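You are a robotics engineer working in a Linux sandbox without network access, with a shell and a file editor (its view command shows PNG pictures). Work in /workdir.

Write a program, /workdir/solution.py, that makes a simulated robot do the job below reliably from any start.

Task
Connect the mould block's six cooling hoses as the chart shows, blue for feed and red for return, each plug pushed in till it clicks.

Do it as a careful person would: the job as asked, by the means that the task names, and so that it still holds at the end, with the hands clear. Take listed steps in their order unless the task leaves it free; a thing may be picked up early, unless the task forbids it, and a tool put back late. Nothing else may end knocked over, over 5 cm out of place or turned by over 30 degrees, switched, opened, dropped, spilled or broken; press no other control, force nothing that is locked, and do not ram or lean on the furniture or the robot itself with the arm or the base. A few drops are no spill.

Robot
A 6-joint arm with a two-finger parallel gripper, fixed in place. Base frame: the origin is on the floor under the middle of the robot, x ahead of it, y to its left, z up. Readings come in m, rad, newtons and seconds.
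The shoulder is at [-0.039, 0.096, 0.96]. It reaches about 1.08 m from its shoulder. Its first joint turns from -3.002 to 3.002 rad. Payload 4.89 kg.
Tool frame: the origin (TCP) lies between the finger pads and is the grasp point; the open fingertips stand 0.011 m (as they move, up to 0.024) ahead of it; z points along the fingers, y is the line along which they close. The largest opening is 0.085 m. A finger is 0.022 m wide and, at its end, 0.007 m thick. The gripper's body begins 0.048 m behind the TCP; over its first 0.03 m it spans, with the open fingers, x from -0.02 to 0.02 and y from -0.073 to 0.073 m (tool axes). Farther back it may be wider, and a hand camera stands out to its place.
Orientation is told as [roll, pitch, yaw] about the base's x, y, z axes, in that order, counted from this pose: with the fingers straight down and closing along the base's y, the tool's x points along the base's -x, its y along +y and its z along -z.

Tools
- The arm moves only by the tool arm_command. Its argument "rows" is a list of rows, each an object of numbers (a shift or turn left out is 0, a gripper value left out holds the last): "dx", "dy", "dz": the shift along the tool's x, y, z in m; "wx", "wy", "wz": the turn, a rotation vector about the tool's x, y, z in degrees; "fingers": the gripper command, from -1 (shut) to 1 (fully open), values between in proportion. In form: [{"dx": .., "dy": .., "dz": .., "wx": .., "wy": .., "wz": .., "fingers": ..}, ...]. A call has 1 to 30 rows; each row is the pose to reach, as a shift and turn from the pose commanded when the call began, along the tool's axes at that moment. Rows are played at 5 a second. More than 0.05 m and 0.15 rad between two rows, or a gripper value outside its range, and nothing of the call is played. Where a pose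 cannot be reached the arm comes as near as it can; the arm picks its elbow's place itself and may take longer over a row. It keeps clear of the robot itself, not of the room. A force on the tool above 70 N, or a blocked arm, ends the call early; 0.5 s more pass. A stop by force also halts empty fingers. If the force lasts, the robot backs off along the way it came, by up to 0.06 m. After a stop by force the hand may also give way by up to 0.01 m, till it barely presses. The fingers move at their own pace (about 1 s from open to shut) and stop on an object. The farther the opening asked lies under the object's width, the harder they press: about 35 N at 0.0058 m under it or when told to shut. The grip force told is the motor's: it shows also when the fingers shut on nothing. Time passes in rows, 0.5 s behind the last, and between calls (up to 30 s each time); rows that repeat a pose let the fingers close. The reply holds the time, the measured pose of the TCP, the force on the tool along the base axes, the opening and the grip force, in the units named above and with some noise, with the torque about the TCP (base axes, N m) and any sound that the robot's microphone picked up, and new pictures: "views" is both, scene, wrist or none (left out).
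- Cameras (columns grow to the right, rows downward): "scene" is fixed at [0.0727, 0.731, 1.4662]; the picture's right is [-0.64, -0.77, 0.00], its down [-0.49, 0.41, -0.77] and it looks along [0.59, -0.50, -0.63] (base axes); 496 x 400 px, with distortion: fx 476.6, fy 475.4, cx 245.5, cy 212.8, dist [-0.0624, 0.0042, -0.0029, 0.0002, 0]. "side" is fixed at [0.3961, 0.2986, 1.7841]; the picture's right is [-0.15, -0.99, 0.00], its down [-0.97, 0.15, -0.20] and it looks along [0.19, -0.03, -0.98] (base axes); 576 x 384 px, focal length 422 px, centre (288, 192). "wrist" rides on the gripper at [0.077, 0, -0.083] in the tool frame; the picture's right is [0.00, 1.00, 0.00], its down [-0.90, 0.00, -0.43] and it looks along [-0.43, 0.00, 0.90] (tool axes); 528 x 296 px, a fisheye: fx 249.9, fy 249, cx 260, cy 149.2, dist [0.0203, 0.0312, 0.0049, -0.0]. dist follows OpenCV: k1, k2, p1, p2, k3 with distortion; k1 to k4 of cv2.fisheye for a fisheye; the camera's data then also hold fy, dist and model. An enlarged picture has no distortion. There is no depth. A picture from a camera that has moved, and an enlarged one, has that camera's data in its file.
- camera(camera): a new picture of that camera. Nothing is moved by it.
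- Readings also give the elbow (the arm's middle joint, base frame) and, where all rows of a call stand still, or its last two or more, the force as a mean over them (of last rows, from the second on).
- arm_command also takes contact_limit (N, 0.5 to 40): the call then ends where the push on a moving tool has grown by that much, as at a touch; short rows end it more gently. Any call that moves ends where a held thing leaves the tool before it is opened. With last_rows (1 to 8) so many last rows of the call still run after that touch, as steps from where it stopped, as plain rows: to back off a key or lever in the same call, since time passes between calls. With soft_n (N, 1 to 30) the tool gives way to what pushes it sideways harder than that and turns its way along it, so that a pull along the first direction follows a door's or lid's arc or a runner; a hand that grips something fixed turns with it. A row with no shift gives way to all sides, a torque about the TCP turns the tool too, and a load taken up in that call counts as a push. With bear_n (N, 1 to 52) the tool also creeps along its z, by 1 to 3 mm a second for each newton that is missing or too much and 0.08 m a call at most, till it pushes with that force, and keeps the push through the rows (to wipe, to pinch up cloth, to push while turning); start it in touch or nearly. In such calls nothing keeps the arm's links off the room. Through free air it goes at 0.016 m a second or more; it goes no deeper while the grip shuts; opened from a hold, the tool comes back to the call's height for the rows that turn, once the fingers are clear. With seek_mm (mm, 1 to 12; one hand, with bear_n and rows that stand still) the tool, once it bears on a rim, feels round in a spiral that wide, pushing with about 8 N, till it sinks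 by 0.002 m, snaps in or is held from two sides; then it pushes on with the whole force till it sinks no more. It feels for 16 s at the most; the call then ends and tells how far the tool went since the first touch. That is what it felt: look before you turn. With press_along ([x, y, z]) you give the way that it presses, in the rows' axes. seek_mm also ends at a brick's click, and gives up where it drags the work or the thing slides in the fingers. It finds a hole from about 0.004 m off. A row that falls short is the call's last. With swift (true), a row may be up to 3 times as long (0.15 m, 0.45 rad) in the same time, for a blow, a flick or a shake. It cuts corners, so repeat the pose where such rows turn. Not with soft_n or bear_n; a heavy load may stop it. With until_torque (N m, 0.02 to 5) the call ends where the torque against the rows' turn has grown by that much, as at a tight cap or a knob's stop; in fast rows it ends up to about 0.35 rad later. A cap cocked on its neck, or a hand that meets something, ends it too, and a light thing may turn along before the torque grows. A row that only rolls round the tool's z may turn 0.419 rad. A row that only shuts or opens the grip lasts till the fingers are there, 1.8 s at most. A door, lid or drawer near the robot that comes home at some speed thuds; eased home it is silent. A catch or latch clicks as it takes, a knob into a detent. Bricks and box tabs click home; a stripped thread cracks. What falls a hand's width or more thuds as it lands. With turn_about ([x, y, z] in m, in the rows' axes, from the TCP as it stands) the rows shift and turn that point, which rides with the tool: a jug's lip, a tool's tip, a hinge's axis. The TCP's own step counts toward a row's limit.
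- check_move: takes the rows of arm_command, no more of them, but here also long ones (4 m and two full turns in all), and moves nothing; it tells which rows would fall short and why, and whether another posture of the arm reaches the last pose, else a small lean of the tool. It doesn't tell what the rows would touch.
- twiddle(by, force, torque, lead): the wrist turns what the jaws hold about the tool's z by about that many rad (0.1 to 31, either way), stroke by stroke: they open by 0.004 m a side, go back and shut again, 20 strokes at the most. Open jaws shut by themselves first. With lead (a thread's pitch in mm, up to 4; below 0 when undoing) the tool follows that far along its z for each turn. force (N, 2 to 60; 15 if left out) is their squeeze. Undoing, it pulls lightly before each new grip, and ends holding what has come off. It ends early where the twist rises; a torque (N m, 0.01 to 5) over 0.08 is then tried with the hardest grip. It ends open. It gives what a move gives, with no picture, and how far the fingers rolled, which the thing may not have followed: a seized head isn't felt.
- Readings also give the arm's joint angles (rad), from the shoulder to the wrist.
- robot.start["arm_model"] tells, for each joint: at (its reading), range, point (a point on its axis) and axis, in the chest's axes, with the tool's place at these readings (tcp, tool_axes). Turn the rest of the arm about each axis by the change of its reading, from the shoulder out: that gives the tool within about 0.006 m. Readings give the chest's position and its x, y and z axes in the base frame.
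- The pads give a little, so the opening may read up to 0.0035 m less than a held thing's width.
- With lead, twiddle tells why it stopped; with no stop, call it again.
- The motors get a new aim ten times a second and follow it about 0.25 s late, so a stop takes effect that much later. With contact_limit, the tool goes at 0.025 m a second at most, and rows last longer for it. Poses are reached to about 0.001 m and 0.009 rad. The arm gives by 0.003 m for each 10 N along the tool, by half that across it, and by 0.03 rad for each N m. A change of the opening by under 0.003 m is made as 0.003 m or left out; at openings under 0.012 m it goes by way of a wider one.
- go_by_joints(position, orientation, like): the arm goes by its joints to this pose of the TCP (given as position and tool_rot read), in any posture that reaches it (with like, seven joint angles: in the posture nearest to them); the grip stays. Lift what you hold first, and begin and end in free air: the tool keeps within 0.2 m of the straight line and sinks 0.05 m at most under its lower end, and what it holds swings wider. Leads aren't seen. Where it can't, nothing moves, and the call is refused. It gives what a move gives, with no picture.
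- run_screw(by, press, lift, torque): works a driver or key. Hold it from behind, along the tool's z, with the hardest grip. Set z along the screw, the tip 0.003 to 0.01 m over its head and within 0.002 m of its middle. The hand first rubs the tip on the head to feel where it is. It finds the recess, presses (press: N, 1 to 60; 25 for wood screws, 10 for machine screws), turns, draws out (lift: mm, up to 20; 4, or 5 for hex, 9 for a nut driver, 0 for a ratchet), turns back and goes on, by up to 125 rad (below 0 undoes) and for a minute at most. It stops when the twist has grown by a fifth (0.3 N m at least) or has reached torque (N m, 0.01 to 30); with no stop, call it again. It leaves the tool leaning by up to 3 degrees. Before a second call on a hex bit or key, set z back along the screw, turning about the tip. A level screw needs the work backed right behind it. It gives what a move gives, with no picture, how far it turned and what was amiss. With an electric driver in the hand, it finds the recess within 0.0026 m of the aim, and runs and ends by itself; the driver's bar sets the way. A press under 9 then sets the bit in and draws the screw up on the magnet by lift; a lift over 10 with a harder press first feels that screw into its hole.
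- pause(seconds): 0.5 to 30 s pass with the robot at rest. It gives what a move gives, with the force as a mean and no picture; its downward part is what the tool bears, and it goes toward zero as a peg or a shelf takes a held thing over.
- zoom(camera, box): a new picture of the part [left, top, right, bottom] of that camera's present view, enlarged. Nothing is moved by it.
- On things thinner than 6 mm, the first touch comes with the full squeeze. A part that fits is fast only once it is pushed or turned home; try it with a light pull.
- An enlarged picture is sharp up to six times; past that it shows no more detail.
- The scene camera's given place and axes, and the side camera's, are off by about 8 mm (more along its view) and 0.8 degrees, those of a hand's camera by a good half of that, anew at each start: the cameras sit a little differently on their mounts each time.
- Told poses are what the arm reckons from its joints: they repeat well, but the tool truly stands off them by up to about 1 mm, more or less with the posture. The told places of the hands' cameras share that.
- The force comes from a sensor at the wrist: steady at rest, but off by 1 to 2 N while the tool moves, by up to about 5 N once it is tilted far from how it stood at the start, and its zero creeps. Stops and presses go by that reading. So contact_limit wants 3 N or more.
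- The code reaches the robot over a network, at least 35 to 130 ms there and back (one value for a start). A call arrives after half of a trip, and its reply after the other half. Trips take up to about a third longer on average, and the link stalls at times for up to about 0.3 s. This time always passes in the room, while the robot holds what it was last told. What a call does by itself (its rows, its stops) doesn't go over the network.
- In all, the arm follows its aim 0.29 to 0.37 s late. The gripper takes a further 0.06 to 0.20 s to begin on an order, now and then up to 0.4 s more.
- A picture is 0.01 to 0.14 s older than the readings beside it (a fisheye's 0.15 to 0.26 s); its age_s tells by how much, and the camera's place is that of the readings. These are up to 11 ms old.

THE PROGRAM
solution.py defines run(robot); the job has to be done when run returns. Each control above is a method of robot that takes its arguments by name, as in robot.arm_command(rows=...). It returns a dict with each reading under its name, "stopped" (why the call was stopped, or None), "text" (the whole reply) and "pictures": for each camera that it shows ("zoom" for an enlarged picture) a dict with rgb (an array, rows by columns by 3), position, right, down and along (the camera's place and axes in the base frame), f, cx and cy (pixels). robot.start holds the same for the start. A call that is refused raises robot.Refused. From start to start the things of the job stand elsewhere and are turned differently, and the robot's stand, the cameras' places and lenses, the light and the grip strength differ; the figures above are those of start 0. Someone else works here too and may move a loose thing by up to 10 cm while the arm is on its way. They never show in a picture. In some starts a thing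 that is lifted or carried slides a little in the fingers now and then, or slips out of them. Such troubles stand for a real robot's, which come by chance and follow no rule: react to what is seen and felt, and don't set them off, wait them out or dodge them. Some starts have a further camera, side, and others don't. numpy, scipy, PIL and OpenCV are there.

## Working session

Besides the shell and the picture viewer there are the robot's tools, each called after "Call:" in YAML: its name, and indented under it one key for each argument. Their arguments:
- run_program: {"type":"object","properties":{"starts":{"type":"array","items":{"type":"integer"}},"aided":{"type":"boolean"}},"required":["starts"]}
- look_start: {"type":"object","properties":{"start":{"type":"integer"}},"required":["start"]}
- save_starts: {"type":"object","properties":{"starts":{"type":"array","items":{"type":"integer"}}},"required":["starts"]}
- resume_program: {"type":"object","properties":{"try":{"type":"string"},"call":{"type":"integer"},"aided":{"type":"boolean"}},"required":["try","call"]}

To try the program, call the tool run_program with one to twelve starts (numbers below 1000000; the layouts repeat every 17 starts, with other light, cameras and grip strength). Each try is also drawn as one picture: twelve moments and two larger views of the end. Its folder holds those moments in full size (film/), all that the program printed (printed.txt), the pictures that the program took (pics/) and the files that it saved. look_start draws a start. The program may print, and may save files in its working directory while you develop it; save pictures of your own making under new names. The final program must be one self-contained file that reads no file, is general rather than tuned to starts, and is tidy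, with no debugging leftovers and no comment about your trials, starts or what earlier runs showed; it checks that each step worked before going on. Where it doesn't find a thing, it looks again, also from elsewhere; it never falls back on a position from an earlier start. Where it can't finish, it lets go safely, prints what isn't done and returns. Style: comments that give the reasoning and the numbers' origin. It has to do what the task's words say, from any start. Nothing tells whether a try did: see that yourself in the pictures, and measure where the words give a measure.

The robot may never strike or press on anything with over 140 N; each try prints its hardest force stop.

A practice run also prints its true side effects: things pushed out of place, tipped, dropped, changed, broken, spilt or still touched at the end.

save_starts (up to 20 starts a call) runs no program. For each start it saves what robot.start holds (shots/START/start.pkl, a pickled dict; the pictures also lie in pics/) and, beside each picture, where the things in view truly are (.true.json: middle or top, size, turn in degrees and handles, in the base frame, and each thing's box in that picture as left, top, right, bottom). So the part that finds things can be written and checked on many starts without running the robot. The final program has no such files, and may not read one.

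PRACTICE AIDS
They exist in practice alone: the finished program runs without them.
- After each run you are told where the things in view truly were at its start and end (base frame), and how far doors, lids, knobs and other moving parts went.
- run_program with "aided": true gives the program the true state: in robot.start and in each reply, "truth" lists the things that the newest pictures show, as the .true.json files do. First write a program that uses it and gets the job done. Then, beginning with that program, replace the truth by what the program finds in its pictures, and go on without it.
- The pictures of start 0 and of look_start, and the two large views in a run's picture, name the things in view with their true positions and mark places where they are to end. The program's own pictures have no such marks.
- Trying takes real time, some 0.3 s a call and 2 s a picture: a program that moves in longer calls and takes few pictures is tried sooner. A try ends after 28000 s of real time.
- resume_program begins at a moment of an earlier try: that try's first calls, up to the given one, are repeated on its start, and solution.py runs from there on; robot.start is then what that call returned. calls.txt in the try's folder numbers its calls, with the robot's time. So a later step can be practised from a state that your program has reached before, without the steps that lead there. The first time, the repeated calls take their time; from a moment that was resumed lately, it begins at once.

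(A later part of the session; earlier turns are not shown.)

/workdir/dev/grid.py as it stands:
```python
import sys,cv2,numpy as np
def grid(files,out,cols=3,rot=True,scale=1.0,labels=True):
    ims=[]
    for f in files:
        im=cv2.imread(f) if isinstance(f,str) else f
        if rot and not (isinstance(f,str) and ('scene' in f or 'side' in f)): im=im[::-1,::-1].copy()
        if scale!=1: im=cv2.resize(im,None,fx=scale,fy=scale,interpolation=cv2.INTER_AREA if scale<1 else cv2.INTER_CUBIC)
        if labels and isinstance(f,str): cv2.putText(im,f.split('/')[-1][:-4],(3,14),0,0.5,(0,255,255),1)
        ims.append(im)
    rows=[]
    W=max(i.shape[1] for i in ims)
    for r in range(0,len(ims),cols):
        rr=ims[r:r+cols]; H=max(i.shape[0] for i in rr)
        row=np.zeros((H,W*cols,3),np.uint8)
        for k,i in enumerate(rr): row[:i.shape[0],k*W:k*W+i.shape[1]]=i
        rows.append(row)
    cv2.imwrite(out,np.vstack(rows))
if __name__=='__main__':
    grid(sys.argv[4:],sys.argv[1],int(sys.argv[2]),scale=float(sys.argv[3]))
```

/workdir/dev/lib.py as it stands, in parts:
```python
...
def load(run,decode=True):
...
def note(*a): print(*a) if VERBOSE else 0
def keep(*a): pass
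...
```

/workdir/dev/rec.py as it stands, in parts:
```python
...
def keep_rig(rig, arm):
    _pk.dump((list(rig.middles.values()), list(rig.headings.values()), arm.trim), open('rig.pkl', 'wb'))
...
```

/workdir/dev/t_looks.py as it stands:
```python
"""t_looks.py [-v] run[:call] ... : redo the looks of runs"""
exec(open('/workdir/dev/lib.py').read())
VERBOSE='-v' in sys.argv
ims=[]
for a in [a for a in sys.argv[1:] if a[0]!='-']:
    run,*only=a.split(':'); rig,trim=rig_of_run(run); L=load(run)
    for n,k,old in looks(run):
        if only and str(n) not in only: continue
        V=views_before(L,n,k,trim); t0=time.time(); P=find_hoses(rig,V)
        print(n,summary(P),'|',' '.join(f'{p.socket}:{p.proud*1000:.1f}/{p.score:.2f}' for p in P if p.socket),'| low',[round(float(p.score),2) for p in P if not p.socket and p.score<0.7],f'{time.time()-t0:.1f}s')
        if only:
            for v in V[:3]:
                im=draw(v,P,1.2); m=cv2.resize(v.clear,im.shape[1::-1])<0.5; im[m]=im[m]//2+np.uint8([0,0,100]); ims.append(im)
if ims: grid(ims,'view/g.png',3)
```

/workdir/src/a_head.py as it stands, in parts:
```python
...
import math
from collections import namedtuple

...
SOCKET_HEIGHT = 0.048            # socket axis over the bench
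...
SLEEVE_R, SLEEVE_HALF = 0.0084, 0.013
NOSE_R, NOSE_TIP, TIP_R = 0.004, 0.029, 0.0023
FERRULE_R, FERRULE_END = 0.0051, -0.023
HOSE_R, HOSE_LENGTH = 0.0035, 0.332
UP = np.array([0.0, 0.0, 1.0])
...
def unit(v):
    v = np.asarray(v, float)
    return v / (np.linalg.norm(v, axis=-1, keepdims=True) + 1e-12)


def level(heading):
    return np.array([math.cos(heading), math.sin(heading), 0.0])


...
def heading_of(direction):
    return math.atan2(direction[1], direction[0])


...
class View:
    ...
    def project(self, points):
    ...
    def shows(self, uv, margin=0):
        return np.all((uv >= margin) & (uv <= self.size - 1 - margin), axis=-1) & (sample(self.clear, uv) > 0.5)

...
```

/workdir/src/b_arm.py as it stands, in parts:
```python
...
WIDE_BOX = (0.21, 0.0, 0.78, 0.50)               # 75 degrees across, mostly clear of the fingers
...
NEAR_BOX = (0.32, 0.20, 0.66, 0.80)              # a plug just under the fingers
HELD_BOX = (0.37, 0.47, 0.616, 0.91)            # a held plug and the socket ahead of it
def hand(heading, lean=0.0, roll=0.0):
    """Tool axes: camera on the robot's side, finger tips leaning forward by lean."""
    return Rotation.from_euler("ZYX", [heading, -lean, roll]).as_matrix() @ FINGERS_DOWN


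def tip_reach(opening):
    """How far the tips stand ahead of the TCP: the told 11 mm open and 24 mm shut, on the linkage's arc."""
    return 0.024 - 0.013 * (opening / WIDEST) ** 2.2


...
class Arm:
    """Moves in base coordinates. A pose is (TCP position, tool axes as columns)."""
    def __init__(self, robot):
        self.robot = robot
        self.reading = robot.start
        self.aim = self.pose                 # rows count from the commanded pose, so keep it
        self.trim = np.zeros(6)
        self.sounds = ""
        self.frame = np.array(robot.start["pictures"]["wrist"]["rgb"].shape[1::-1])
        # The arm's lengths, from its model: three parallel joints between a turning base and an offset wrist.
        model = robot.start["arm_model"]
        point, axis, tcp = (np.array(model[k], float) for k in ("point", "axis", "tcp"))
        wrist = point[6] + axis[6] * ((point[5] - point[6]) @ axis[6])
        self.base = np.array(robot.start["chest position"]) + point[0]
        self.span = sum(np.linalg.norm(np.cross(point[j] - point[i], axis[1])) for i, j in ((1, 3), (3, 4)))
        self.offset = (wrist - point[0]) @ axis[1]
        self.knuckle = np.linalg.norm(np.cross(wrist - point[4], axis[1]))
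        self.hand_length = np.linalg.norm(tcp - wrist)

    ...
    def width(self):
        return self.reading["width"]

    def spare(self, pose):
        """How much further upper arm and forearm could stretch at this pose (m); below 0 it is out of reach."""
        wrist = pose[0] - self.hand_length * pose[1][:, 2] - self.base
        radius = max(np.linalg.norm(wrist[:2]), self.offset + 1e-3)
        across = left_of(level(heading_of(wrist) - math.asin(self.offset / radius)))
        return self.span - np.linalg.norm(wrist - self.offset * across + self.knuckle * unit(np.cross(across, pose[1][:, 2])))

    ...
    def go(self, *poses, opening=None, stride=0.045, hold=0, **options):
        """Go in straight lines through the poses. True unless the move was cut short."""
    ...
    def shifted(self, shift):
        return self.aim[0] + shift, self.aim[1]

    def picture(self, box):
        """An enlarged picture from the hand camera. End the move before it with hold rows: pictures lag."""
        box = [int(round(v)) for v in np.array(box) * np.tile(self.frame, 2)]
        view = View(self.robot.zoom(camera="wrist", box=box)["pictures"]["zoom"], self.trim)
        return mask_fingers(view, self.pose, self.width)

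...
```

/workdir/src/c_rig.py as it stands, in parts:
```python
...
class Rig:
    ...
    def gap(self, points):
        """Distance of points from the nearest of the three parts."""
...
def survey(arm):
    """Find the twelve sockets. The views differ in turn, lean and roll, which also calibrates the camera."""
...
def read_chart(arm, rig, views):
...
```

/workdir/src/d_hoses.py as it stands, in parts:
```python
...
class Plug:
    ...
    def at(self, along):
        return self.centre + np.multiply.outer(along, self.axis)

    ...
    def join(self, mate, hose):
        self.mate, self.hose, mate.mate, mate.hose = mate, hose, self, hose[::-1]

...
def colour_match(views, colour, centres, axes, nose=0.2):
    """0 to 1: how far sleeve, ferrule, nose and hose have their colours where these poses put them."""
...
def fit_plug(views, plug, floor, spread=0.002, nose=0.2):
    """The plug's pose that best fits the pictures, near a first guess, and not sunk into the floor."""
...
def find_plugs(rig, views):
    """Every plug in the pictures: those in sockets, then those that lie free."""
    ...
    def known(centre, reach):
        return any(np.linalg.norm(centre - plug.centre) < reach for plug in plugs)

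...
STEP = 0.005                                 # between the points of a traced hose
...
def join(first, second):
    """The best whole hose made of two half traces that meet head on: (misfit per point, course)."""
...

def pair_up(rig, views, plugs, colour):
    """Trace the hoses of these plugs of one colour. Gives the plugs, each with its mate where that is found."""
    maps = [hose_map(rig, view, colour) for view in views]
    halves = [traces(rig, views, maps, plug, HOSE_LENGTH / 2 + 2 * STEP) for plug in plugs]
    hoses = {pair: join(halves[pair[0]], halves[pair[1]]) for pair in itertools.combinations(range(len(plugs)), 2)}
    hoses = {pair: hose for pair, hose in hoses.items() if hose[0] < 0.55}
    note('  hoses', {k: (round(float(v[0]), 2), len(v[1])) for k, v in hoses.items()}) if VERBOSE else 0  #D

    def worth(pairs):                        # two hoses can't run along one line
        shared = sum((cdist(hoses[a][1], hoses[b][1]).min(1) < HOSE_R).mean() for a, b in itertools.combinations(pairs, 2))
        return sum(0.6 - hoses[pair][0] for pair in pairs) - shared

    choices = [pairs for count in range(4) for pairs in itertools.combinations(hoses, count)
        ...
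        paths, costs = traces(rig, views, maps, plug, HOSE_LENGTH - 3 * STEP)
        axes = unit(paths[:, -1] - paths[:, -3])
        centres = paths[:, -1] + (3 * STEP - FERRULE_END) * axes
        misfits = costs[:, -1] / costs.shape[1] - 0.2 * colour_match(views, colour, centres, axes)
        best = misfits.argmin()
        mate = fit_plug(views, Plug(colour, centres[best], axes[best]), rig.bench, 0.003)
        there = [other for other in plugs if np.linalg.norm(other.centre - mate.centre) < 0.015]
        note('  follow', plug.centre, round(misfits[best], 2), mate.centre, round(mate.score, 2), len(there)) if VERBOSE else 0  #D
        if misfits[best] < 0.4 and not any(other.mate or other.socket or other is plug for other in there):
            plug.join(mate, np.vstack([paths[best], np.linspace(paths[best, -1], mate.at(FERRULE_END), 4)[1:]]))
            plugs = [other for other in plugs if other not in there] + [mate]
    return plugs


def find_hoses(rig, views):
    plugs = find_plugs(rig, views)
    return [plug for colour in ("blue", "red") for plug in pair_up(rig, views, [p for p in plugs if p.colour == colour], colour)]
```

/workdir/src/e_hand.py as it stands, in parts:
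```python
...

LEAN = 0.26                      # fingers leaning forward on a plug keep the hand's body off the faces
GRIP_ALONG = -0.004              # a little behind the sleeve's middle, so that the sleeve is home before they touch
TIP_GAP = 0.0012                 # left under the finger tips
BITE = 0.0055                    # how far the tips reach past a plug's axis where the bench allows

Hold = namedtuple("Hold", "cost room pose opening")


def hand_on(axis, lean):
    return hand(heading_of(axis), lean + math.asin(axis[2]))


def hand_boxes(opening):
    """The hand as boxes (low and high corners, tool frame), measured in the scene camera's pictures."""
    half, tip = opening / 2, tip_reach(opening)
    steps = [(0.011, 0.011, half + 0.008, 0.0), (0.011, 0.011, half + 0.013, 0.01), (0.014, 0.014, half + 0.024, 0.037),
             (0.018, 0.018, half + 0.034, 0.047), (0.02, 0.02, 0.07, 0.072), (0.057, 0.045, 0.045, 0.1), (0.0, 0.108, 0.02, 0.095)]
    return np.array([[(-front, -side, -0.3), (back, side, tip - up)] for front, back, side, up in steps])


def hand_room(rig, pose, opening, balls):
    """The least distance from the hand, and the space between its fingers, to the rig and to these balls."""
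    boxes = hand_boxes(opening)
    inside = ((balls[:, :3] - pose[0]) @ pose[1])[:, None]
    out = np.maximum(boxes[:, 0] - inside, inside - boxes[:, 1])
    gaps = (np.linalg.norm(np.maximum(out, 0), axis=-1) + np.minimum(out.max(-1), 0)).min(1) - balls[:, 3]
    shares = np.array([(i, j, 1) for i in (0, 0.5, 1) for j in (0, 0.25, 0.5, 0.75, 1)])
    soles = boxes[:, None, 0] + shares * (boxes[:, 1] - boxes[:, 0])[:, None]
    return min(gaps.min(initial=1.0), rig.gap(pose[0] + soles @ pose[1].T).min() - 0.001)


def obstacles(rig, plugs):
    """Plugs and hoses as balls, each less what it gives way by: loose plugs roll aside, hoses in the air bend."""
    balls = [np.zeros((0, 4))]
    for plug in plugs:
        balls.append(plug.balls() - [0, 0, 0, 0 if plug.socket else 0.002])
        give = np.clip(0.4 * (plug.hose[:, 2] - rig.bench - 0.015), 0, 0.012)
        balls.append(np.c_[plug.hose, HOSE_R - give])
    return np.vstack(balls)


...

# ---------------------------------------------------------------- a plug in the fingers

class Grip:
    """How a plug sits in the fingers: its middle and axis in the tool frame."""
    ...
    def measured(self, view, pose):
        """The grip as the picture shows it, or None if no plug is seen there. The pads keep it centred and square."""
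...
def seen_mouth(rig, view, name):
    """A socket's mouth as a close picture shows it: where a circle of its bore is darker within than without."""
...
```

View /workdir/view/g.png

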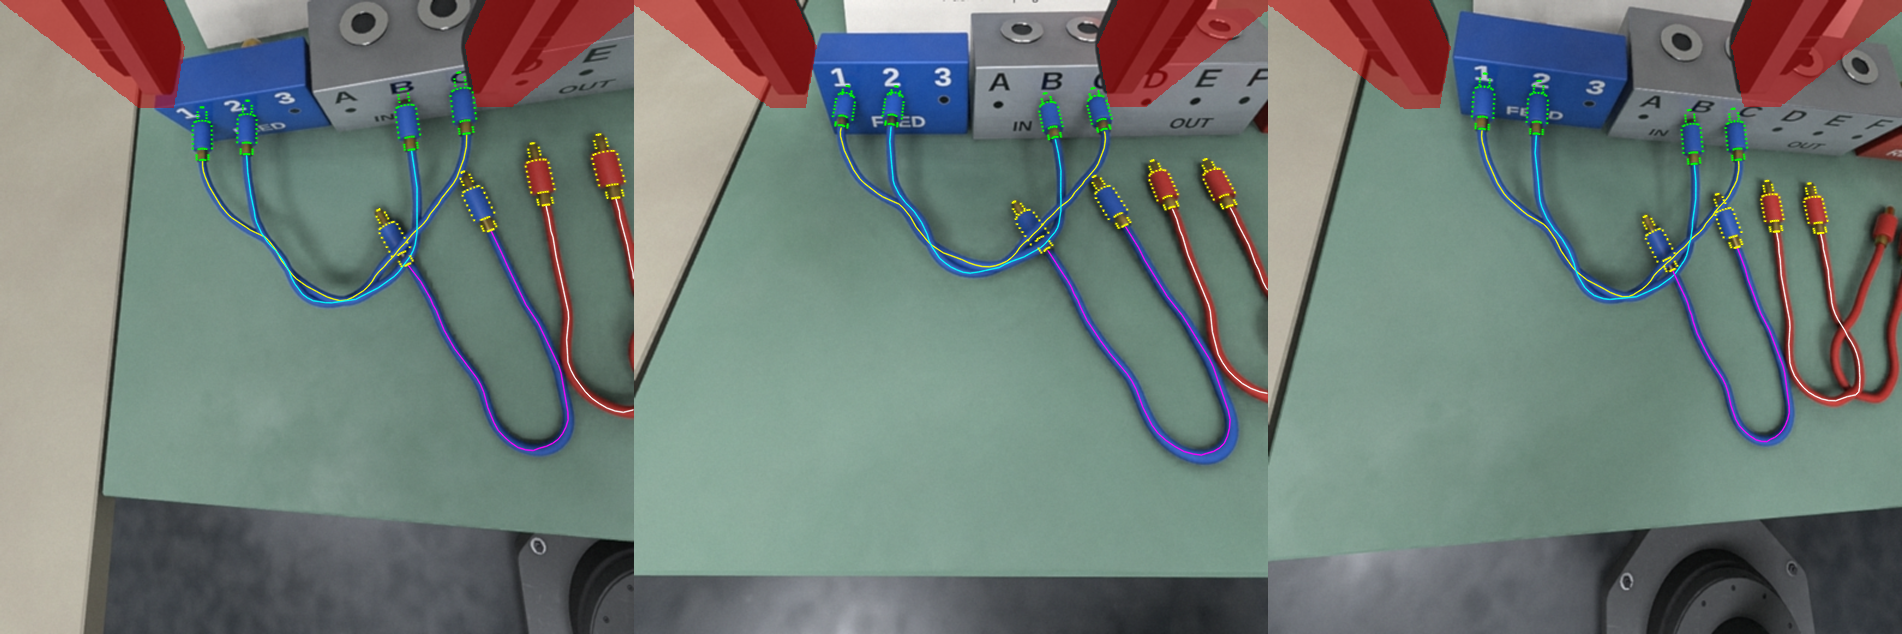

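```bash
cd /workdir && python3 - <<'EOF'
exec(open('/workdir/dev/lib.py').read())
import collections
L=load('012_start9',False)
names=collections.OrderedDict()
for n,name,a,o in L:
    for t in o.get('truth',[]):
        names.setdefault(t['name'],[]).append(t)
for k,v in names.items():
    if 'hose' not in k: print(k,len(v),{a:b for a,b in v[0].items() if a not in('name','box')},v[-1].get('centre'))
print([o['stopped'] for n,name,a,o in L if o.get('stopped')][:1])
EOF
```

```text
["stopped in row 12: the force on the tool changed by as much as was asked; the commanded pose now lies on the row's line, as far along as the tool got"]
```

```bash
cd /workdir && python3 - <<'EOF'
import json,glob,collections
c=collections.Counter()
for f in glob.glob('shots/*/pics/*.true.json'):
    d=json.load(open(f))
    for t in (d if isinstance(d,list) else d.get('things',d)):
        c[t['name']]+=1
print(c)
EOF
tail -3 runs/012_start9/calls.txt; grep -i -v "^truly" runs/012_start9/printed.txt | head
```

```text
Counter({'blue hose plug': 306, 'red hose plug': 204, 'blue hose': 153, 'red hose': 153})
359 564.8 s zoom
360 566.7 s arm_command
361 566.8 s zoom
```

```bash
cd /workdir && python3 - <<'EOF'
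p='/workdir/src/d_hoses.py'; s=open(p).read()
s=s.replace('''def pair_up(rig, views, plugs, colour):
    """Trace the hoses of these plugs of one colour. Gives the plugs, each with its mate where that is found."""''','''def pair_up(rig, views, plugs, colour, believed):
    """Trace the hoses of these plugs of one colour. Gives the plugs, each with its mate where that is found.

    Where hoses run side by side the pictures allow two readings; then the pairs of places in believed decide.
    """''')
s=s.replace('''    def worth(pairs):                        # two hoses can't run along one line
        shared = sum((cdist(hoses[a][1], hoses[b][1]).min(1) < HOSE_R).mean() for a, b in itertools.combinations(pairs, 2))
        return sum(0.6 - hoses[pair][0] for pair in pairs) - shared
''','''    def known(pair):
        return any(cdist([plugs[k].centre for k in pair], ends).min(0).max() < 0.015 for ends in believed)

    def worth(pairs):                        # two hoses can't run along one line
        shared = sum((cdist(hoses[a][1], hoses[b][1]).min(1) < HOSE_R).mean() for a, b in itertools.combinations(pairs, 2))
        return sum(0.6 - hoses[pair][0] + 0.15 * known(pair) for pair in pairs) - shared
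''')
s=s.replace('''        if misfits[best] < 0.4 and not any(other.mate or other.socket or other is plug for other in there):''','''        in_view = sum(view.shows(view.project(mate.centre), 10) for view in views) >= 2
        if misfits[best] < 0.4 and in_view and not any(other.mate or other.socket or other is plug for other in there):''')
s=s.replace('''def find_hoses(rig, views):
    plugs = find_plugs(rig, views)
    return [plug for colour in ("blue", "red") for plug in pair_up(rig, views, [p for p in plugs if p.colour == colour], colour)]''','''def find_hoses(rig, views, believed):
    plugs = find_plugs(rig, views)
    return [plug for colour in ("blue", "red")
            for plug in pair_up(rig, views, [p for p in plugs if p.colour == colour], colour, believed)]''')
open(p,'w').write(s)

p='/workdir/src/e_hand.py'; s=open(p).read()
a=s.index("LEAN = 0.26"); b=s.index("# ---------------------------------------------------------------- a plug in the fingers")
s=s[:a]+'''LEAN = 0.26                      # fingers leaning forward on a plug keep the hand's body off the faces
GRIP_ALONG = -0.004              # a little behind the sleeve's middle, so that the sleeve is home before they touch
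TIP_GAP = 0.001                  # left under the finger tips
BITE = 0.0055                    # how far the tips reach past a plug's axis where the bench allows
MOST_TURN = 2.0                  # of the hand to either side; the last joint ends at about 2.2

# room is the hand's least clearance; cost counts the want of it, and other drawbacks, in metres too.
Hold = namedtuple("Hold", "cost room pose opening")


def hand_on(axis, lean):
    return hand(heading_of(axis), lean + math.asin(axis[2]))


def backed(pose, distance):
    return pose[0] - distance * pose[1][:, 2], pose[1]


def hand_boxes(opening):
    """The hand as boxes (low and high corners, tool frame), measured in the scene camera's pictures."""
    half, tip = opening / 2, tip_reach(opening)
    steps = [(0.011, 0.011, half + 0.008, 0.0), (0.011, 0.011, half + 0.013, 0.01),                  # fingers
             (0.014, 0.014, half + 0.024, 0.037), (0.018, 0.018, half + 0.034, 0.047),               # knuckles
             (0.02, 0.02, 0.07, 0.072), (0.057, 0.045, 0.045, 0.1), (0.0, 0.108, 0.02, 0.095)]       # palm, body, camera
    return np.array([[(-front, -side, -0.3), (back, side, tip - up)] for front, back, side, up in steps])


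def hand_room(rig, pose, opening, balls=np.zeros((0, 4))):
    """The least distance from the hand, and the space between its fingers, to the rig and to these balls."""
    boxes = hand_boxes(opening)
    inside = ((balls[:, :3] - pose[0]) @ pose[1])[:, None]
    out = np.maximum(boxes[:, 0] - inside, inside - boxes[:, 1])
    gaps = (np.linalg.norm(np.maximum(out, 0), axis=-1) + np.minimum(out.max(-1), 0)).min(1) - balls[:, 3]
    shares = np.array([(i, j, 1) for i in (0, 0.5, 1) for j in (0, 0.25, 0.5, 0.75, 1)])
    soles = boxes[:, None, 0] + shares * (boxes[:, 1] - boxes[:, 0])[:, None]
    return min(gaps.min(initial=1.0), rig.gap(pose[0] + soles @ pose[1].T).min())


def obstacles(rig, plugs):
    """Plugs and hoses as balls, each less what it gives way by: loose plugs roll aside, hoses in the air bend."""
    balls = [np.zeros((0, 4))]
    for plug in plugs:
        balls.append(plug.balls() - [0, 0, 0, 0 if plug.socket else 0.002])
        give = np.clip(0.2 * (plug.hose[:, 2] - rig.bench - 0.015), 0, 0.004)
        balls.append(np.c_[plug.hose, HOSE_R - give])
    return np.vstack(balls)


def without(balls, course):
    """The balls near a stretch of hose or plug, but not those of that stretch itself."""
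    apart = cdist(balls[:, :3], course).min(1)
    return balls[(apart > 0.003) & (apart < 0.15)]


def hold_at(arm, rig, point, axis, radius, lean, balls, slacks=((0.012, 0), (0.007, 0), (0.007, 0.0015), (0.007, -0.0015))):
    """The best opening for a round thing there; a finger may go close by it on the side that is tight."""
    axes, holds = hand_on(axis, lean), []
    for slack, aside in slacks:
        opening = 2 * radius + slack
        place = point - axes @ [0, arm.jaws_middle + aside, tip_reach(2 * radius) - BITE]
        lowest = place[2] + axes[2, 2] * tip_reach(2 * radius) - 0.011 * abs(axes[2, 0])
        raised = max(0.0, rig.bench + TIP_GAP - lowest)
        pose = place + raised * UP, axes
        room = min(hand_room(rig, pose, opening, balls), arm.spare(pose), arm.spare(backed(pose, 0.055)),
                   0.1 * (MOST_TURN - abs(heading_of(axis))), 0.1 * (0.9 - math.acos(-axes[2, 2])))
        cost = max(0.004 - room, 0) + 0.05 * (0.012 - slack) + 0.3 * abs(aside) + max(raised - 0.003, 0)
        holds.append(Hold(cost, room, pose, opening))
    return min(holds, key=lambda hold: hold.cost)


def sleeve_hold(arm, rig, plugs, plug, socket):
    """The best way to take a plug by its sleeve, at a lean with which the arm then reaches the socket."""
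    balls = without(obstacles(rig, plugs), np.vstack([plug.at(np.arange(-0.024, 0.03, 0.002)), plug.hose[:5]]))
    holds = []
    for lean in (LEAN, 0.12, 0.38):
        axes = hand_on(rig.inward[socket], lean)
        short = max(0.012 - arm.spare((rig.sockets[socket] - axes[:, 2] * 0.018, axes)), 0)
        for along in GRIP_ALONG + np.array([0, -0.004, -0.008, 0.003, 0.009, 0.014])[:3 if plug.socket else None]:
            hold = hold_at(arm, rig, plug.at(along), plug.axis, SLEEVE_R, lean, balls)
            # Held ahead of its middle, a plug needs a second grip to go home.
            awkward = 0.1 * abs(along - GRIP_ALONG) + 0.003 * (along > 0) + 0.005 * abs(lean - LEAN) + 0.3 * short
            holds.append(hold._replace(cost=hold.cost + awkward))
    return min(holds, key=lambda hold: hold.cost)


def room_at(arm, rig, centre, axis, balls):
    """The room for the ordinary hold, if a plug lay there."""
    return hold_at(arm, rig, centre + GRIP_ALONG * axis, axis, SLEEVE_R, LEAN, balls, [(0.007, 0)]).room


def landing(arm, rig, plugs, name, side):
    """How far to one side (1: left) of a socket the hose's free plug had best come to lie, and the room there.

    The hose springs back to its U, so the plug slides up to the face, turning outward the further it is
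    drawn aside. Friction keeps it up to 0.11 m away.
    """
    first = Plug("", rig.sockets[name] - SLEEVE_HALF * rig.inward[name], rig.inward[name])
    first.socket, first.hose = name, first.at(np.arange(-0.08, FERRULE_END, STEP))
    balls = obstacles(rig, plugs + [first])
    spreads = np.arange(0.035, 0.121, 0.005)
    foot = rig.sockets[name] + (SLEEVE_R - SOCKET_HEIGHT) * UP
    rooms = [room_at(arm, rig, foot + side * spread * rig.left - (0.03 + 1.2 * max(spread - 0.09, 0)) * rig.ahead,
                     level(rig.heading + side * 9 * (spread - 0.048)), balls) for spread in spreads]
    likely = np.convolve(np.minimum(rooms, 0.012), [0.15, 0.2, 0.3, 0.2, 0.15], "valid")       # it lands 10 mm off or so
    best = (likely - 0.02 * abs(spreads[2:-2] - 0.075)).argmax()
    return side * spreads[2 + best], likely[best]


def bends_left(plug):
    """Whether the hose, seen from behind the plug, comes round on its left."""
    steps = np.diff(plug.hose, axis=0)
    return np.cross(steps[:-1], steps[1:])[:, 2].sum() < 0


def weighed_down(plug, plugs):
    """How many other loose hoses lie across this one."""
    count = 0
    for other in plugs:
        if other not in (plug, plug.mate) and not other.socket:
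            apart = cdist(plug.hose[:, :2], other.hose[:, :2])
            mine, theirs = np.nonzero(apart < HOSE_R)
            count += len(mine) > 0 and np.mean(other.hose[theirs, 2] - plug.hose[mine, 2]) > 0
    return count / 2                         # each was met from both of its plugs


def on_bench(rig, points):
    """Whether these points are well within the part of the bench that the hoses are laid out on."""
    out, along = (rig.middle - points) @ rig.ahead, (points - rig.middle) @ rig.left
    return bool(np.all((out < 0.26) & (abs(along) < 0.3) & (rig.gap(points) > 0.008)))


def hose_shift(arm, rig, plugs, plug, avoid):
    """For a plug that can't be got at: a hold on its hose, and where to draw that so that the plug lies free."""
    everything, holds = obstacles(rig, plugs), []
    for k in range(5, min(36, len(plug.hose) - 3)):
        axis = unit(plug.hose[k - 3] - plug.hose[k + 3])
        axis = unit(axis * [1, 1, 0]) * (1 if axis @ rig.ahead > 0 else -1)
        hold = hold_at(arm, rig, plug.hose[k], axis, HOSE_R, 0.05, without(everything, plug.hose[k - 5:k + 6]), [(0.012, 0)])
        steep = abs(plug.hose[k - 2, 2] - plug.hose[k + 2, 2])
        holds.append((hold.cost + 0.02 * k * STEP + 0.1 * steep + avoid(plug.hose[k]), k, hold))
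    _, k, hold = min(holds, key=lambda entry: entry[0])
    if hold.room < -0.001:
        return None
    grasp, moved = plug.hose[k], np.vstack([plug.at(np.arange(-0.024, 0.03, 0.004)), plug.hose[:k + 8]])
    balls = everything[cdist(everything[:, :3], moved).min(1) > 0.003]
    shifts = []
    for ahead, aside, turn in itertools.product(np.arange(-0.09, 0.07, 0.03), np.arange(-0.09, 0.1, 0.03), (0, -0.5, 0.5, -1.1, 1.1)):
        spin, goal = Rotation.from_rotvec(turn * UP).as_matrix(), grasp + ahead * rig.ahead + aside * rig.left
        centre, pose = goal + spin @ (plug.centre - grasp), (goal + spin @ (hold.pose[0] - grasp), spin @ hold.pose[1])
        centre[2] = rig.bench + SLEEVE_R
        travel = np.linalg.norm(centre - plug.centre)
        tethered = plug.mate and plug.mate.socket
        taut = tethered and np.linalg.norm(goal - plug.hose[-1]) > 0.85 * (len(plug.hose) - k) * STEP
        if travel > 0.025 and not taut and on_bench(rig, goal + (moved - grasp) @ spin.T):
            halfway = (pose[0] + hold.pose[0]) / 2, pose[1]
            way = min(arm.spare(pose), *(hand_room(rig, backed(p, 0.008), hold.opening, balls) for p in (halfway, pose)))
            room = room_at(arm, rig, centre, level(plug.heading + turn), balls)
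            shifts.append((max(0.012 - room, 0) + max(0.002 - way, 0) + 0.03 * travel + 0.003 * abs(turn), pose))
    note('shift', k, round(hold.room * 1000, 1), len(shifts), [(round(c * 1000, 1), p[0] - hold.pose[0], round(heading_of(-p[1][:, 0]) - heading_of(-hold.pose[1][:, 0]), 2)) for c, p in sorted(shifts, key=lambda e: e[0])[:1]])  #D
    return (grasp, hold, min(shifts, key=lambda entry: entry[0])[1]) if shifts else None


'''+s[b:]
open(p,'w').write(s)

p='/workdir/src/b_arm.py'; s=open(p).read()
s=s.replace('''        self.trim = np.zeros(6)
        self.sounds''','''        self.trim = np.zeros(6)
        self.jaws_middle = 0.0               # where along the tool's y the camera sees it
        self.sounds''')
open(p,'w').write(s)
EOF
cat > src/f_fitter.py <<'EOF'


# ---------------------------------------------------------------- handling

STAND_OFF = 0.02                 # nose to face for the last picture, in which the mouth still shows over the nose
DEPTH = NOSE_TIP - SLEEVE_HALF   # of the nose in a socket, when the sleeve meets the face
HANG = 0.29                      # a plug this high over the bench has its hose hanging clear of the others
HANGS_ASIDE = 0.04               # and the other plug this far to the side
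OVER = 0.10                      # a plug this high passes over those that are in
SNAG = 12                        # N; a hose weighs under 1 N, and 11 N draw a plug out of its socket
HARDEST_PUSH = 33                # N; the catch takes about 21 N, 3 mm before home


class Mishap(Exception):
    """A step didn't work: look again, and go on from what is seen."""


class Fitter:
    """Takes, carries and inserts plugs."""

    def __init__(self, arm, rig):
        self.arm, self.rig = arm, rig
        self.grip = None

    def move(self, *poses, **options):
        if not self.arm.go(*poses, **options):
            raise Mishap(self.arm.reading["stopped"])

    def hover(self, hold):
        """Bring the open fingers over a hold, coming down along their own line."""
        self.move(backed(hold.pose, 0.12), opening=hold.opening)
        self.move(backed(hold.pose, 0.07))
        self.move(backed(hold.pose, 0.055), contact_limit=6, hold=3)

    def close_on(self, hold, width):
        """Feel down to the hold, or to the bench under it, and shut the fingers on something of this width."""
        arm = self.arm
        self.move(backed(hold.pose, 0.055), opening=hold.opening)
        on_the_bench = hold.pose[0][2] + tip_reach(hold.opening) * hold.pose[1][2, 2] < self.rig.bench + 0.006
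        arm.go(backed(hold.pose, -0.0035 if on_the_bench else -0.001), contact_limit=6, stride=0.004)
        early = (hold.pose[0] - arm.pose[0]) @ hold.pose[1][:, 2]
        note('descent', bool(arm.reading["stopped"]), round(early * 1000, 1), arm.force)  #D
        if early > 0.002:
            raise Mishap("something is in the fingers' way")
        self.move(backed((arm.pose[0], arm.aim[1]), TIP_GAP), hold=1)
        self.move(opening=0, hold=3)
        if abs(arm.width - width) > 0.002:
            raise Mishap("the fingers didn't shut on it")

    def take(self, views, plugs, plug, socket):
        """Take a plug by its sleeve, after a close look that shows it is still there."""
        arm, rig = self.arm, self.rig
        hold = sleeve_hold(arm, rig, plugs, plug, socket)
        self.hover(hold)
        close = arm.picture(NEAR_BOX)
        seen = plug if plug.socket else fit_plug(views + [close] * 2, plug, rig.bench, 0.001)
        match = colour_match([close], plug.colour, seen.centre[None], seen.axis[None])[0]
        note('refit', (seen.centre - plug.centre) * 1000, round(seen.heading - plug.heading, 3), round(seen.dip, 2), round(match, 2))  #D
        if match < 0.35:
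            raise Mishap("the plug isn't where it was seen")
        plug.centre, plug.axis = seen.centre, seen.axis
        hold = sleeve_hold(arm, rig, plugs, plug, socket)
        note('hold', round(hold.cost * 1000, 1), round(hold.room * 1000, 1), round(hold.opening, 4), Grip(plug, hold.pose).centre, round(Grip(plug, hold.pose).lean, 2))  #D
        self.close_on(hold, 2 * SLEEVE_R)
        self.grip = Grip(plug, arm.pose)

    def aloft(self, point, height, axis):
        """The pose with the plug at this height over a point, drawn toward the robot as far as the arm needs."""
        centre = np.r_[point[:2], self.rig.bench + height]
        while self.arm.spare(self.grip.pose(centre, axis)) < 0.008:
            centre = centre - 0.005 * level(heading_of(centre - self.arm.base))
        return self.grip.pose(centre, axis)

    def lift(self, height):
        plug = self.grip.plug(self.arm.aim)
        self.move(backed(self.arm.aim, 0.045), self.aloft(plug.centre, height, level(plug.heading)), stride=0.005, contact_limit=SNAG)

    def before(self, name):
        return self.rig.sockets[name] - (STAND_OFF + NOSE_TIP) * self.rig.inward[name]

    def carry_hose(self, name, spread):
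        """Carry a whole hose to a socket, setting its other plug down spread metres to the left on the way."""
        inward, goal = self.rig.inward[name], self.before(name)
        beyond = goal + (spread - math.copysign(HANGS_ASIDE, spread)) * self.rig.left
        self.lift(HANG)
        self.move(self.aloft(beyond, HANG, inward), stride=0.025, hold=3)
        self.move(self.aloft(beyond, 0.2, inward), self.aloft((goal + beyond) / 2, OVER + 0.02, inward),
                  self.aloft(goal, OVER, inward), stride=0.015)

    def carry_end(self, name):
        """Carry the free end of a hose whose other plug is in."""
        self.lift(OVER)
        self.move(self.aloft(self.before(name), OVER, self.rig.inward[name]), stride=0.005, contact_limit=SNAG)

    def measure_grip(self):
        """Plugs may slide in the fingers, so see how this one sits now."""
        view = self.arm.picture(HELD_BOX)
        grip = self.grip.measured(view, self.arm.pose)
        if grip is None:
            raise Mishap("the plug isn't seen in the fingers")
        self.grip, self.arm.jaws_middle = grip, grip.centre[1]
        return view

    def at_depth(self, name, mouth, depth):
        inward = self.rig.inward[name]
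        return self.grip.pose(mouth + (depth - NOSE_TIP) * inward, inward)

    def insert(self, name):
        """Line the nose up with the mouth, both seen in one picture so that the camera's errors cancel, and go in."""
        arm, rig, inward = self.arm, self.rig, self.rig.inward[name]
        for _ in range(3):
            self.move(self.grip.pose(self.before(name), inward), stride=0.005, hold=3, contact_limit=SNAG)
            mouth = seen_mouth(rig, self.measure_grip(), name)
            if mouth is None:
                mouth = rig.sockets[name]
            pose = self.at_depth(name, mouth, 0.009)
            if hand_room(rig, pose, arm.width) < 0 or arm.spare(pose) < 0.005:
                raise Mishap("the plug sits too askew in the fingers")
            self.move(self.at_depth(name, mouth, -0.012), self.at_depth(name, mouth, -0.005), stride=0.006, hold=2)
            free = arm.force
            # The first 4 mm go in without force; against the face they would take 10 N and more.
            self.move(self.at_depth(name, mouth, 0.0045), stride=0.003, hold=2)
            note('entry', arm.force - free)  #D
            if (free - arm.force) @ inward < 7:
                return self.push_home(name, mouth, free)
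        raise Mishap("the plug doesn't go in")

    def push_home(self, name, mouth, free):
        """Push in small steps till the catch is heard. True if the plug is home."""
        arm, inward = self.arm, self.rig.inward[name]
        reach = DEPTH + hand_room(self.rig, self.at_depth(name, mouth, DEPTH), arm.width)
        if reach < DEPTH - 0.0005:           # the fingers would meet the face first: leave the rest to a second grip
            self.move(self.at_depth(name, mouth, reach), stride=0.003, hold=2)
            clicked = False
        else:
            for depth in np.arange(DEPTH + 0.003, DEPTH + 0.02, 0.0025):     # the arm gives by 8 mm at the catch
                self.move(self.at_depth(name, mouth, depth), stride=0.003, hold=2)
                note('push', round(depth, 4), arm.force - free, round(1000 * (self.grip.plug(arm.pose).at(NOSE_TIP) - mouth) @ inward, 1), arm.sounds)  #D
                clicked = "snap" in arm.sounds or "click" in arm.sounds
                if clicked or (free - arm.force) @ inward > HARDEST_PUSH - 5:
                    break
        self.move((arm.pose[0] + 0.0005 * inward, arm.aim[1]), stride=0.004, hold=0 if clicked else 3)
        if not clicked:
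            self.measure_grip()
            clicked = (self.grip.plug(arm.pose).at(NOSE_TIP) - mouth) @ inward > DEPTH - 0.001
        self.let_go()
        return clicked

    def push_again(self, name):
        """Push a plug that was taken in its socket; it may have sagged there, so level it first."""
        self.move(hold=2)
        free = self.arm.force
        self.measure_grip()
        plug, inward = self.grip.plug(self.arm.pose), self.rig.inward[name]
        depth = (plug.at(NOSE_TIP) - self.rig.sockets[name]) @ inward
        mouth = plug.at(NOSE_TIP - depth)
        self.move(self.at_depth(name, mouth, depth), stride=0.003)
        return self.push_home(name, mouth, free)

    def draw_out(self, name):
        self.move(self.arm.shifted(-(DEPTH + STAND_OFF) * self.rig.inward[name]), stride=0.004, contact_limit=30)

    def lay_down(self, plugs):
        """Put the held plug on the bench, at the nearest place where it can be taken up again."""
        arm, rig = self.arm, self.rig
        here, balls = self.grip.plug(arm.aim).centre, obstacles(rig, plugs)
        foot = here + ((rig.middle - here) @ rig.ahead) * rig.ahead + (rig.bench + SLEEVE_R + 0.002 - here[2]) * UP
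        spots = [foot + aside * rig.left - out * rig.ahead for aside in np.arange(-0.1, 0.11, 0.02) for out in (0.05, 0.07, 0.09)]
        spot = max(spots, key=lambda spot: min(room_at(arm, rig, spot, rig.ahead, balls), 0.01) - 0.03 * np.linalg.norm(spot - here)
                   - (not on_bench(rig, spot)))
        height = max(OVER, here[2] - rig.bench)
        for pose in (self.aloft(here, height, rig.ahead), self.aloft(spot, height, rig.ahead), self.grip.pose(spot, rig.ahead)):
            arm.go(pose, stride=0.005, contact_limit=6)
        self.let_go()

    def shift_hose(self, hold, goal):
        self.hover(hold)
        self.close_on(hold, 2 * HOSE_R)
        self.move(backed(self.arm.aim, 0.008), backed(goal, 0.008), backed(goal, 0.002), stride=0.005, contact_limit=6)
        self.let_go()

    def let_go(self):
        arm, self.grip = self.arm, None
        if arm.width < 0.02:
            arm.go(opening=max(arm.width + 0.01, 0.018), hold=3)
        rise = max(0.0, self.rig.bench + 0.15 - arm.aim[0][2])
        arm.go(backed(arm.aim, min(rise, 0.03)), stride=0.015)
        arm.go(backed(arm.aim, max(rise - 0.03, 0)), stride=0.03)

    def recover(self, plugs):
        """After a mishap: leave a plug that is in a socket there, lay any other down, and lift the hand clear."""
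        if self.grip and self.arm.width > SLEEVE_R and self.rig.gap(self.grip.plug(self.arm.pose).at(NOSE_TIP)) > -0.006:
            self.lay_down(plugs)
        else:
            self.let_go()
EOF
rm src/f_job.py
cat > src/g_job.py <<'EOF'


# ---------------------------------------------------------------- the job

STATIONS = [((-0.15, 0.25), (0.25, 0.0), (-0.05, -0.22)),        # (lean, roll) of three views from above
            ((0.15, 0.3), (-0.2, 0.0), (0.2, -0.3)),
            ((0.35, 0.12), (-0.1, 0.1), (0.05, -0.35))]
FLUSH = 0.0013                   # a sleeve is seen to 0.7 mm; one that the catch hasn't taken stands 3 mm proud


class Job:
    """Looks, takes the one step that the picture calls for, and looks again, till the chart is met."""

    def __init__(self, arm, rig, links):
        self.arm, self.rig, self.fitter = arm, rig, Fitter(arm, rig)
        # Wide spans first: the narrow hoses can then be laid over them, with room left for their free plugs.
        self.links = sorted(links, key=lambda link: -round(math.dist(rig.sockets[link.left], rig.sockets[link.right]), 2))
        self.views, self.plugs = [], []
        self.clicked = []                    # the sockets whose plugs went home, in that order
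        self.pushes = Counter()
        self.balked = []                     # places at which a hold has failed
        self.doubts = 0                      # looks in a row that didn't show what the next step needs

    def look(self, colour):
        """Look down on the hoses of one colour; in doubt from other sides, and then over more of the bench."""
        rig = self.rig
        middle = np.mean([rig.sockets[name] for link in self.links if link.colour == colour for name in link[1:]], 0)
        target = middle - 0.03 * rig.ahead - SOCKET_HEIGHT * UP
        targets = [target] + [target + 0.22 * (-1) ** self.doubts * rig.left - 0.04 * rig.ahead] * (self.doubts > 1)
        self.views = [self.arm.look(target, 0.39, WIDE_BOX, rig.heading, lean, roll)
                      for target in targets for lean, roll in STATIONS[self.doubts % 3]]
        believed = [(plug.centre, plug.mate.centre) for plug in self.plugs if plug.mate and not (plug.socket and plug.mate.socket)]
        believed += [[rig.sockets[name] - SLEEVE_HALF * rig.inward[name] for name in link[1:]] for link in self.links]
        self.plugs = find_hoses(rig, self.views, believed)
        keep(self.views, self.plugs)  #D

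    def avoid(self, place):
        return 0.01 * sum(np.linalg.norm(place - other) < 0.012 for other in self.balked)

    def take(self, plug, name):
        """Take the plug if there is room to; else draw its hose aside, for the next look. True if it is held."""
        hold = sleeve_hold(self.arm, self.rig, self.plugs, plug, name)
        if not plug.socket and hold.room - self.avoid(plug.centre) < 0:
            shift = hose_shift(self.arm, self.rig, self.plugs, plug, self.avoid)
            if shift:
                self.balked.append(shift[0])
                self.fitter.shift_hose(*shift[1:])
                return False
        self.balked.append(plug.centre)
        self.fitter.take(self.views, self.plugs, plug, name)
        self.balked.pop()
        self.plugs = [other for other in self.plugs if other not in (plug, plug.mate) or other.socket and other is not plug]
        return True

    def record(self, name, home):
        note('HOME', name, home)  #D
        self.clicked = [other for other in self.clicked if other != name] + [name] * bool(home)

    def first_end(self, link, loose):
        """Choose the hose and the end to begin with, such that the hose keeps the U it has, and plug that in."""
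        options = []
        for plug in loose:
            name, side = (link.right, 1) if bends_left(plug) else (link.left, -1)
            spread, room = landing(self.arm, self.rig, [p for p in self.plugs if p not in (plug, plug.mate)], name, side)
            hold = sleeve_hold(self.arm, self.rig, self.plugs, plug, name)
            cost = (hold.cost + 0.005 * (hold.room < 0) + min(max(0.004 - room, 0), 0.008) + self.avoid(plug.centre)
                    + 0.004 * weighed_down(plug, self.plugs) + 0.01 * np.linalg.norm(plug.centre - self.rig.sockets[name])
                    + 0.005 * (plug.mate is None) + 0.03 * max(0.7 - plug.score, 0))
            options.append((cost, plug, name, spread))
            note('  option', name, plug.centre, 'cost', round(cost * 1000, 1), 'room', round(hold.room * 1000, 1), 'landing', round(spread, 3), round(room * 1000, 1), 'under', weighed_down(plug, self.plugs))  #D
        _, plug, name, spread = min(options, key=lambda option: option[0])
        note('FIRST', name, plug.centre, round(spread, 3))  #D
        if self.take(plug, name):
            self.fitter.carry_hose(name, spread)
            self.record(name, self.fitter.insert(name))

    def second_end(self, plug, name):
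        note('SECOND', name, 'lies', (plug.centre - self.rig.sockets[plug.mate.socket]) @ np.array([self.rig.ahead, self.rig.left, UP]).T, round(plug.heading - self.rig.heading, 2), round(plug.dip, 2), round(plug.score, 2))  #D
        if self.take(plug, name):
            self.fitter.carry_end(name)
            self.record(name, self.fitter.insert(name))

    def push_in(self, plug):
        note('PUSH', plug.socket, round(plug.proud * 1000, 1))  #D
        self.pushes[plug.socket] += 1
        self.take(plug, plug.socket)
        self.record(plug.socket, self.fitter.push_again(plug.socket))

    def unplug(self, plug):
        note('UNPLUG', plug.socket)  #D
        self.pushes[plug.socket] = 0
        self.take(plug, plug.socket)
        self.record(plug.socket, False)
        self.fitter.draw_out(plug.socket)
        self.fitter.lay_down(self.plugs)

    def next_step(self, link):
        """What the last look calls for on this hose: "done", "doubt", or a step to take and its arguments."""
        seated = {plug.socket: plug for plug in self.plugs if plug.socket}
        ends = [seated[name] for name in link[1:] if name in seated]
        for plug in ends:
            if plug.socket not in self.clicked or plug.proud > FLUSH:
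                if self.pushes[plug.socket] < 3:
                    return self.push_in, plug
                if plug.socket not in self.clicked:
                    return self.unplug, plug
        if any(name in self.clicked and name not in seated for name in link[1:]) and self.doubts < 1:
            return "doubt"
        if len(ends) == 2:
            if ends[0].mate is ends[1] or (self.doubts > 1 and not (ends[0].mate and ends[1].mate)):
                return "done"
            return "doubt" if self.doubts < 3 else (self.unplug, max(ends, key=lambda plug: self.clicked.index(plug.socket)))
        if ends:
            mate = ends[0].mate
            if mate and not mate.socket and (mate.score > 0.4 or self.doubts):
                return self.second_end, mate, link.right if ends[0].socket == link.left else link.left
            return "doubt" if self.doubts < 5 else (self.unplug, ends[0])
        loose = [plug for plug in self.plugs if plug.colour == link.colour and not plug.socket
                 and (not plug.mate.socket if plug.mate else self.doubts and plug.score > 0.6)]
        return (self.first_end, link, loose) if loose else "doubt"

    def connect(self, colour, tries):
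        """Work on the hoses of one colour till a look shows them all right. Gives those that aren't."""
        self.doubts = 0
        while True:
            self.look(colour)
            steps = {link: self.next_step(link) for link in self.links if link.colour == colour}
            undone = [link for link, step in steps.items() if step != "done"]
            link = next((link for link in undone if tries[link] < 14), None)
            if link is None:
                return undone
            tries[link] += 1
            if steps[link] == "doubt":
                note('DOUBT', link)  #D
                self.doubts += 1
                continue
            self.doubts = 0
            try:
                steps[link][0](*steps[link][1:])
            except Mishap as mishap:
                note('MISHAP', mishap)  #D
                self.fitter.recover(self.plugs)

    def finish(self):
        """Work on one colour can disturb the other, so the last look at each comes after all handling."""
        tries, undone, quiet = Counter(), {}, 0
        for colour in itertools.cycle(("blue", "red")):
            grips = self.fitter.grips
            undone[colour] = self.connect(colour, tries)
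            quiet = quiet + 1 if grips == self.fitter.grips else 1
            if quiet == 2:
                return undone["blue"] + undone["red"]


def run(robot):
    arm = Arm(robot)
    try:
        rig, views = survey(arm)
        keep_rig(rig, arm)  #D
        undone = Job(arm, rig, read_chart(arm, rig, views)).finish()
    except Failed as reason:
        print(f"No hose was connected: {reason}.")
        return
    for link in undone:
        print(f"Not done: the {link.colour} hose from {link.left} to {link.right}.")
    if not undone:
        print("All six hoses are connected as the chart shows.")
EOF
python3 - <<'EOF'
p='/workdir/src/f_fitter.py'; s=open(p).read()
s=s.replace('''        self.grip = None

    def move''','''        self.grip = None
        self.grips = 0                       # how often the hand has gone down among the hoses

    def move''')
s=s.replace('''        self.move(backed(hold.pose, 0.12), opening=hold.opening)
''','''        self.grips += 1
        self.move(backed(hold.pose, 0.12), opening=hold.opening)
''')
open(p,'w').write(s)
p='/workdir/src/a_head.py'; s=open(p).read()
s=s.replace("from collections import namedtuple","from collections import Counter, namedtuple")
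open(p,'w').write(s)
p='/workdir/dev/t_looks.py'; s=open(p).read()
s=s.replace("find_hoses(rig,V)","find_hoses(rig,V,[])")
open(p,'w').write(s)
EOF
python3 dev/build.py
cat > dev/sum.py <<'EOF'
"""sum.py run-prefix : short account of runs"""
import sys,glob,re
for d in sorted(glob.glob(f'/workdir/runs/{sys.argv[1]}*'),key=lambda d:int(d.split('start')[1])):
    out=[]
    for l in open(d+'/notes.txt'):
        n=l.split(']')[0][1:]; w=l.split('] ',1)[1].split()
        if not w: continue
        if w[0]=='FIRST': out.append(f'{w[1]}({float(w[-1])*1000:.0f})')
        elif w[0]=='SECOND':
            v=[float(x) for x in re.findall(r'-?\d+\.\d*',l.split('lies')[1])]; out.append(f'{w[1]}<{v[1]*1000:.0f},{-v[0]*1000:.0f}>')
        elif w[0]=='HOME' and w[2]!='True': out.append('NOCLICK')
        elif w[0]=='MISHAP': out.append(f'MISHAP@{n}[{" ".join(w[1:])[:38]}]')
        elif w[0] in('PUSH','UNPLUG'): out.append(f'{w[0]}@{n}:'+'/'.join(w[1:]))
        elif w[0] in('DOUBT','shift'): out.append(f'{w[0].upper()}@{n}')
        elif w[0]=='entry' and abs(float(re.findall(r'-?\d+\.\d*',l)[0]))>5: out.append(f'BLOCKED@{n}')
        elif 'heard' in l and w[0]!='push' and not l.rstrip().endswith('heard: snap'): out.append(f'@{n}:'+l.split('heard')[1].strip(': \n'))
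    print(d.split('/')[-1],' '.join(out),'|',open(d+'/printed.txt').read().strip()[-40:].replace('\n',' '))
EOF
```

```text
1470 lines
```

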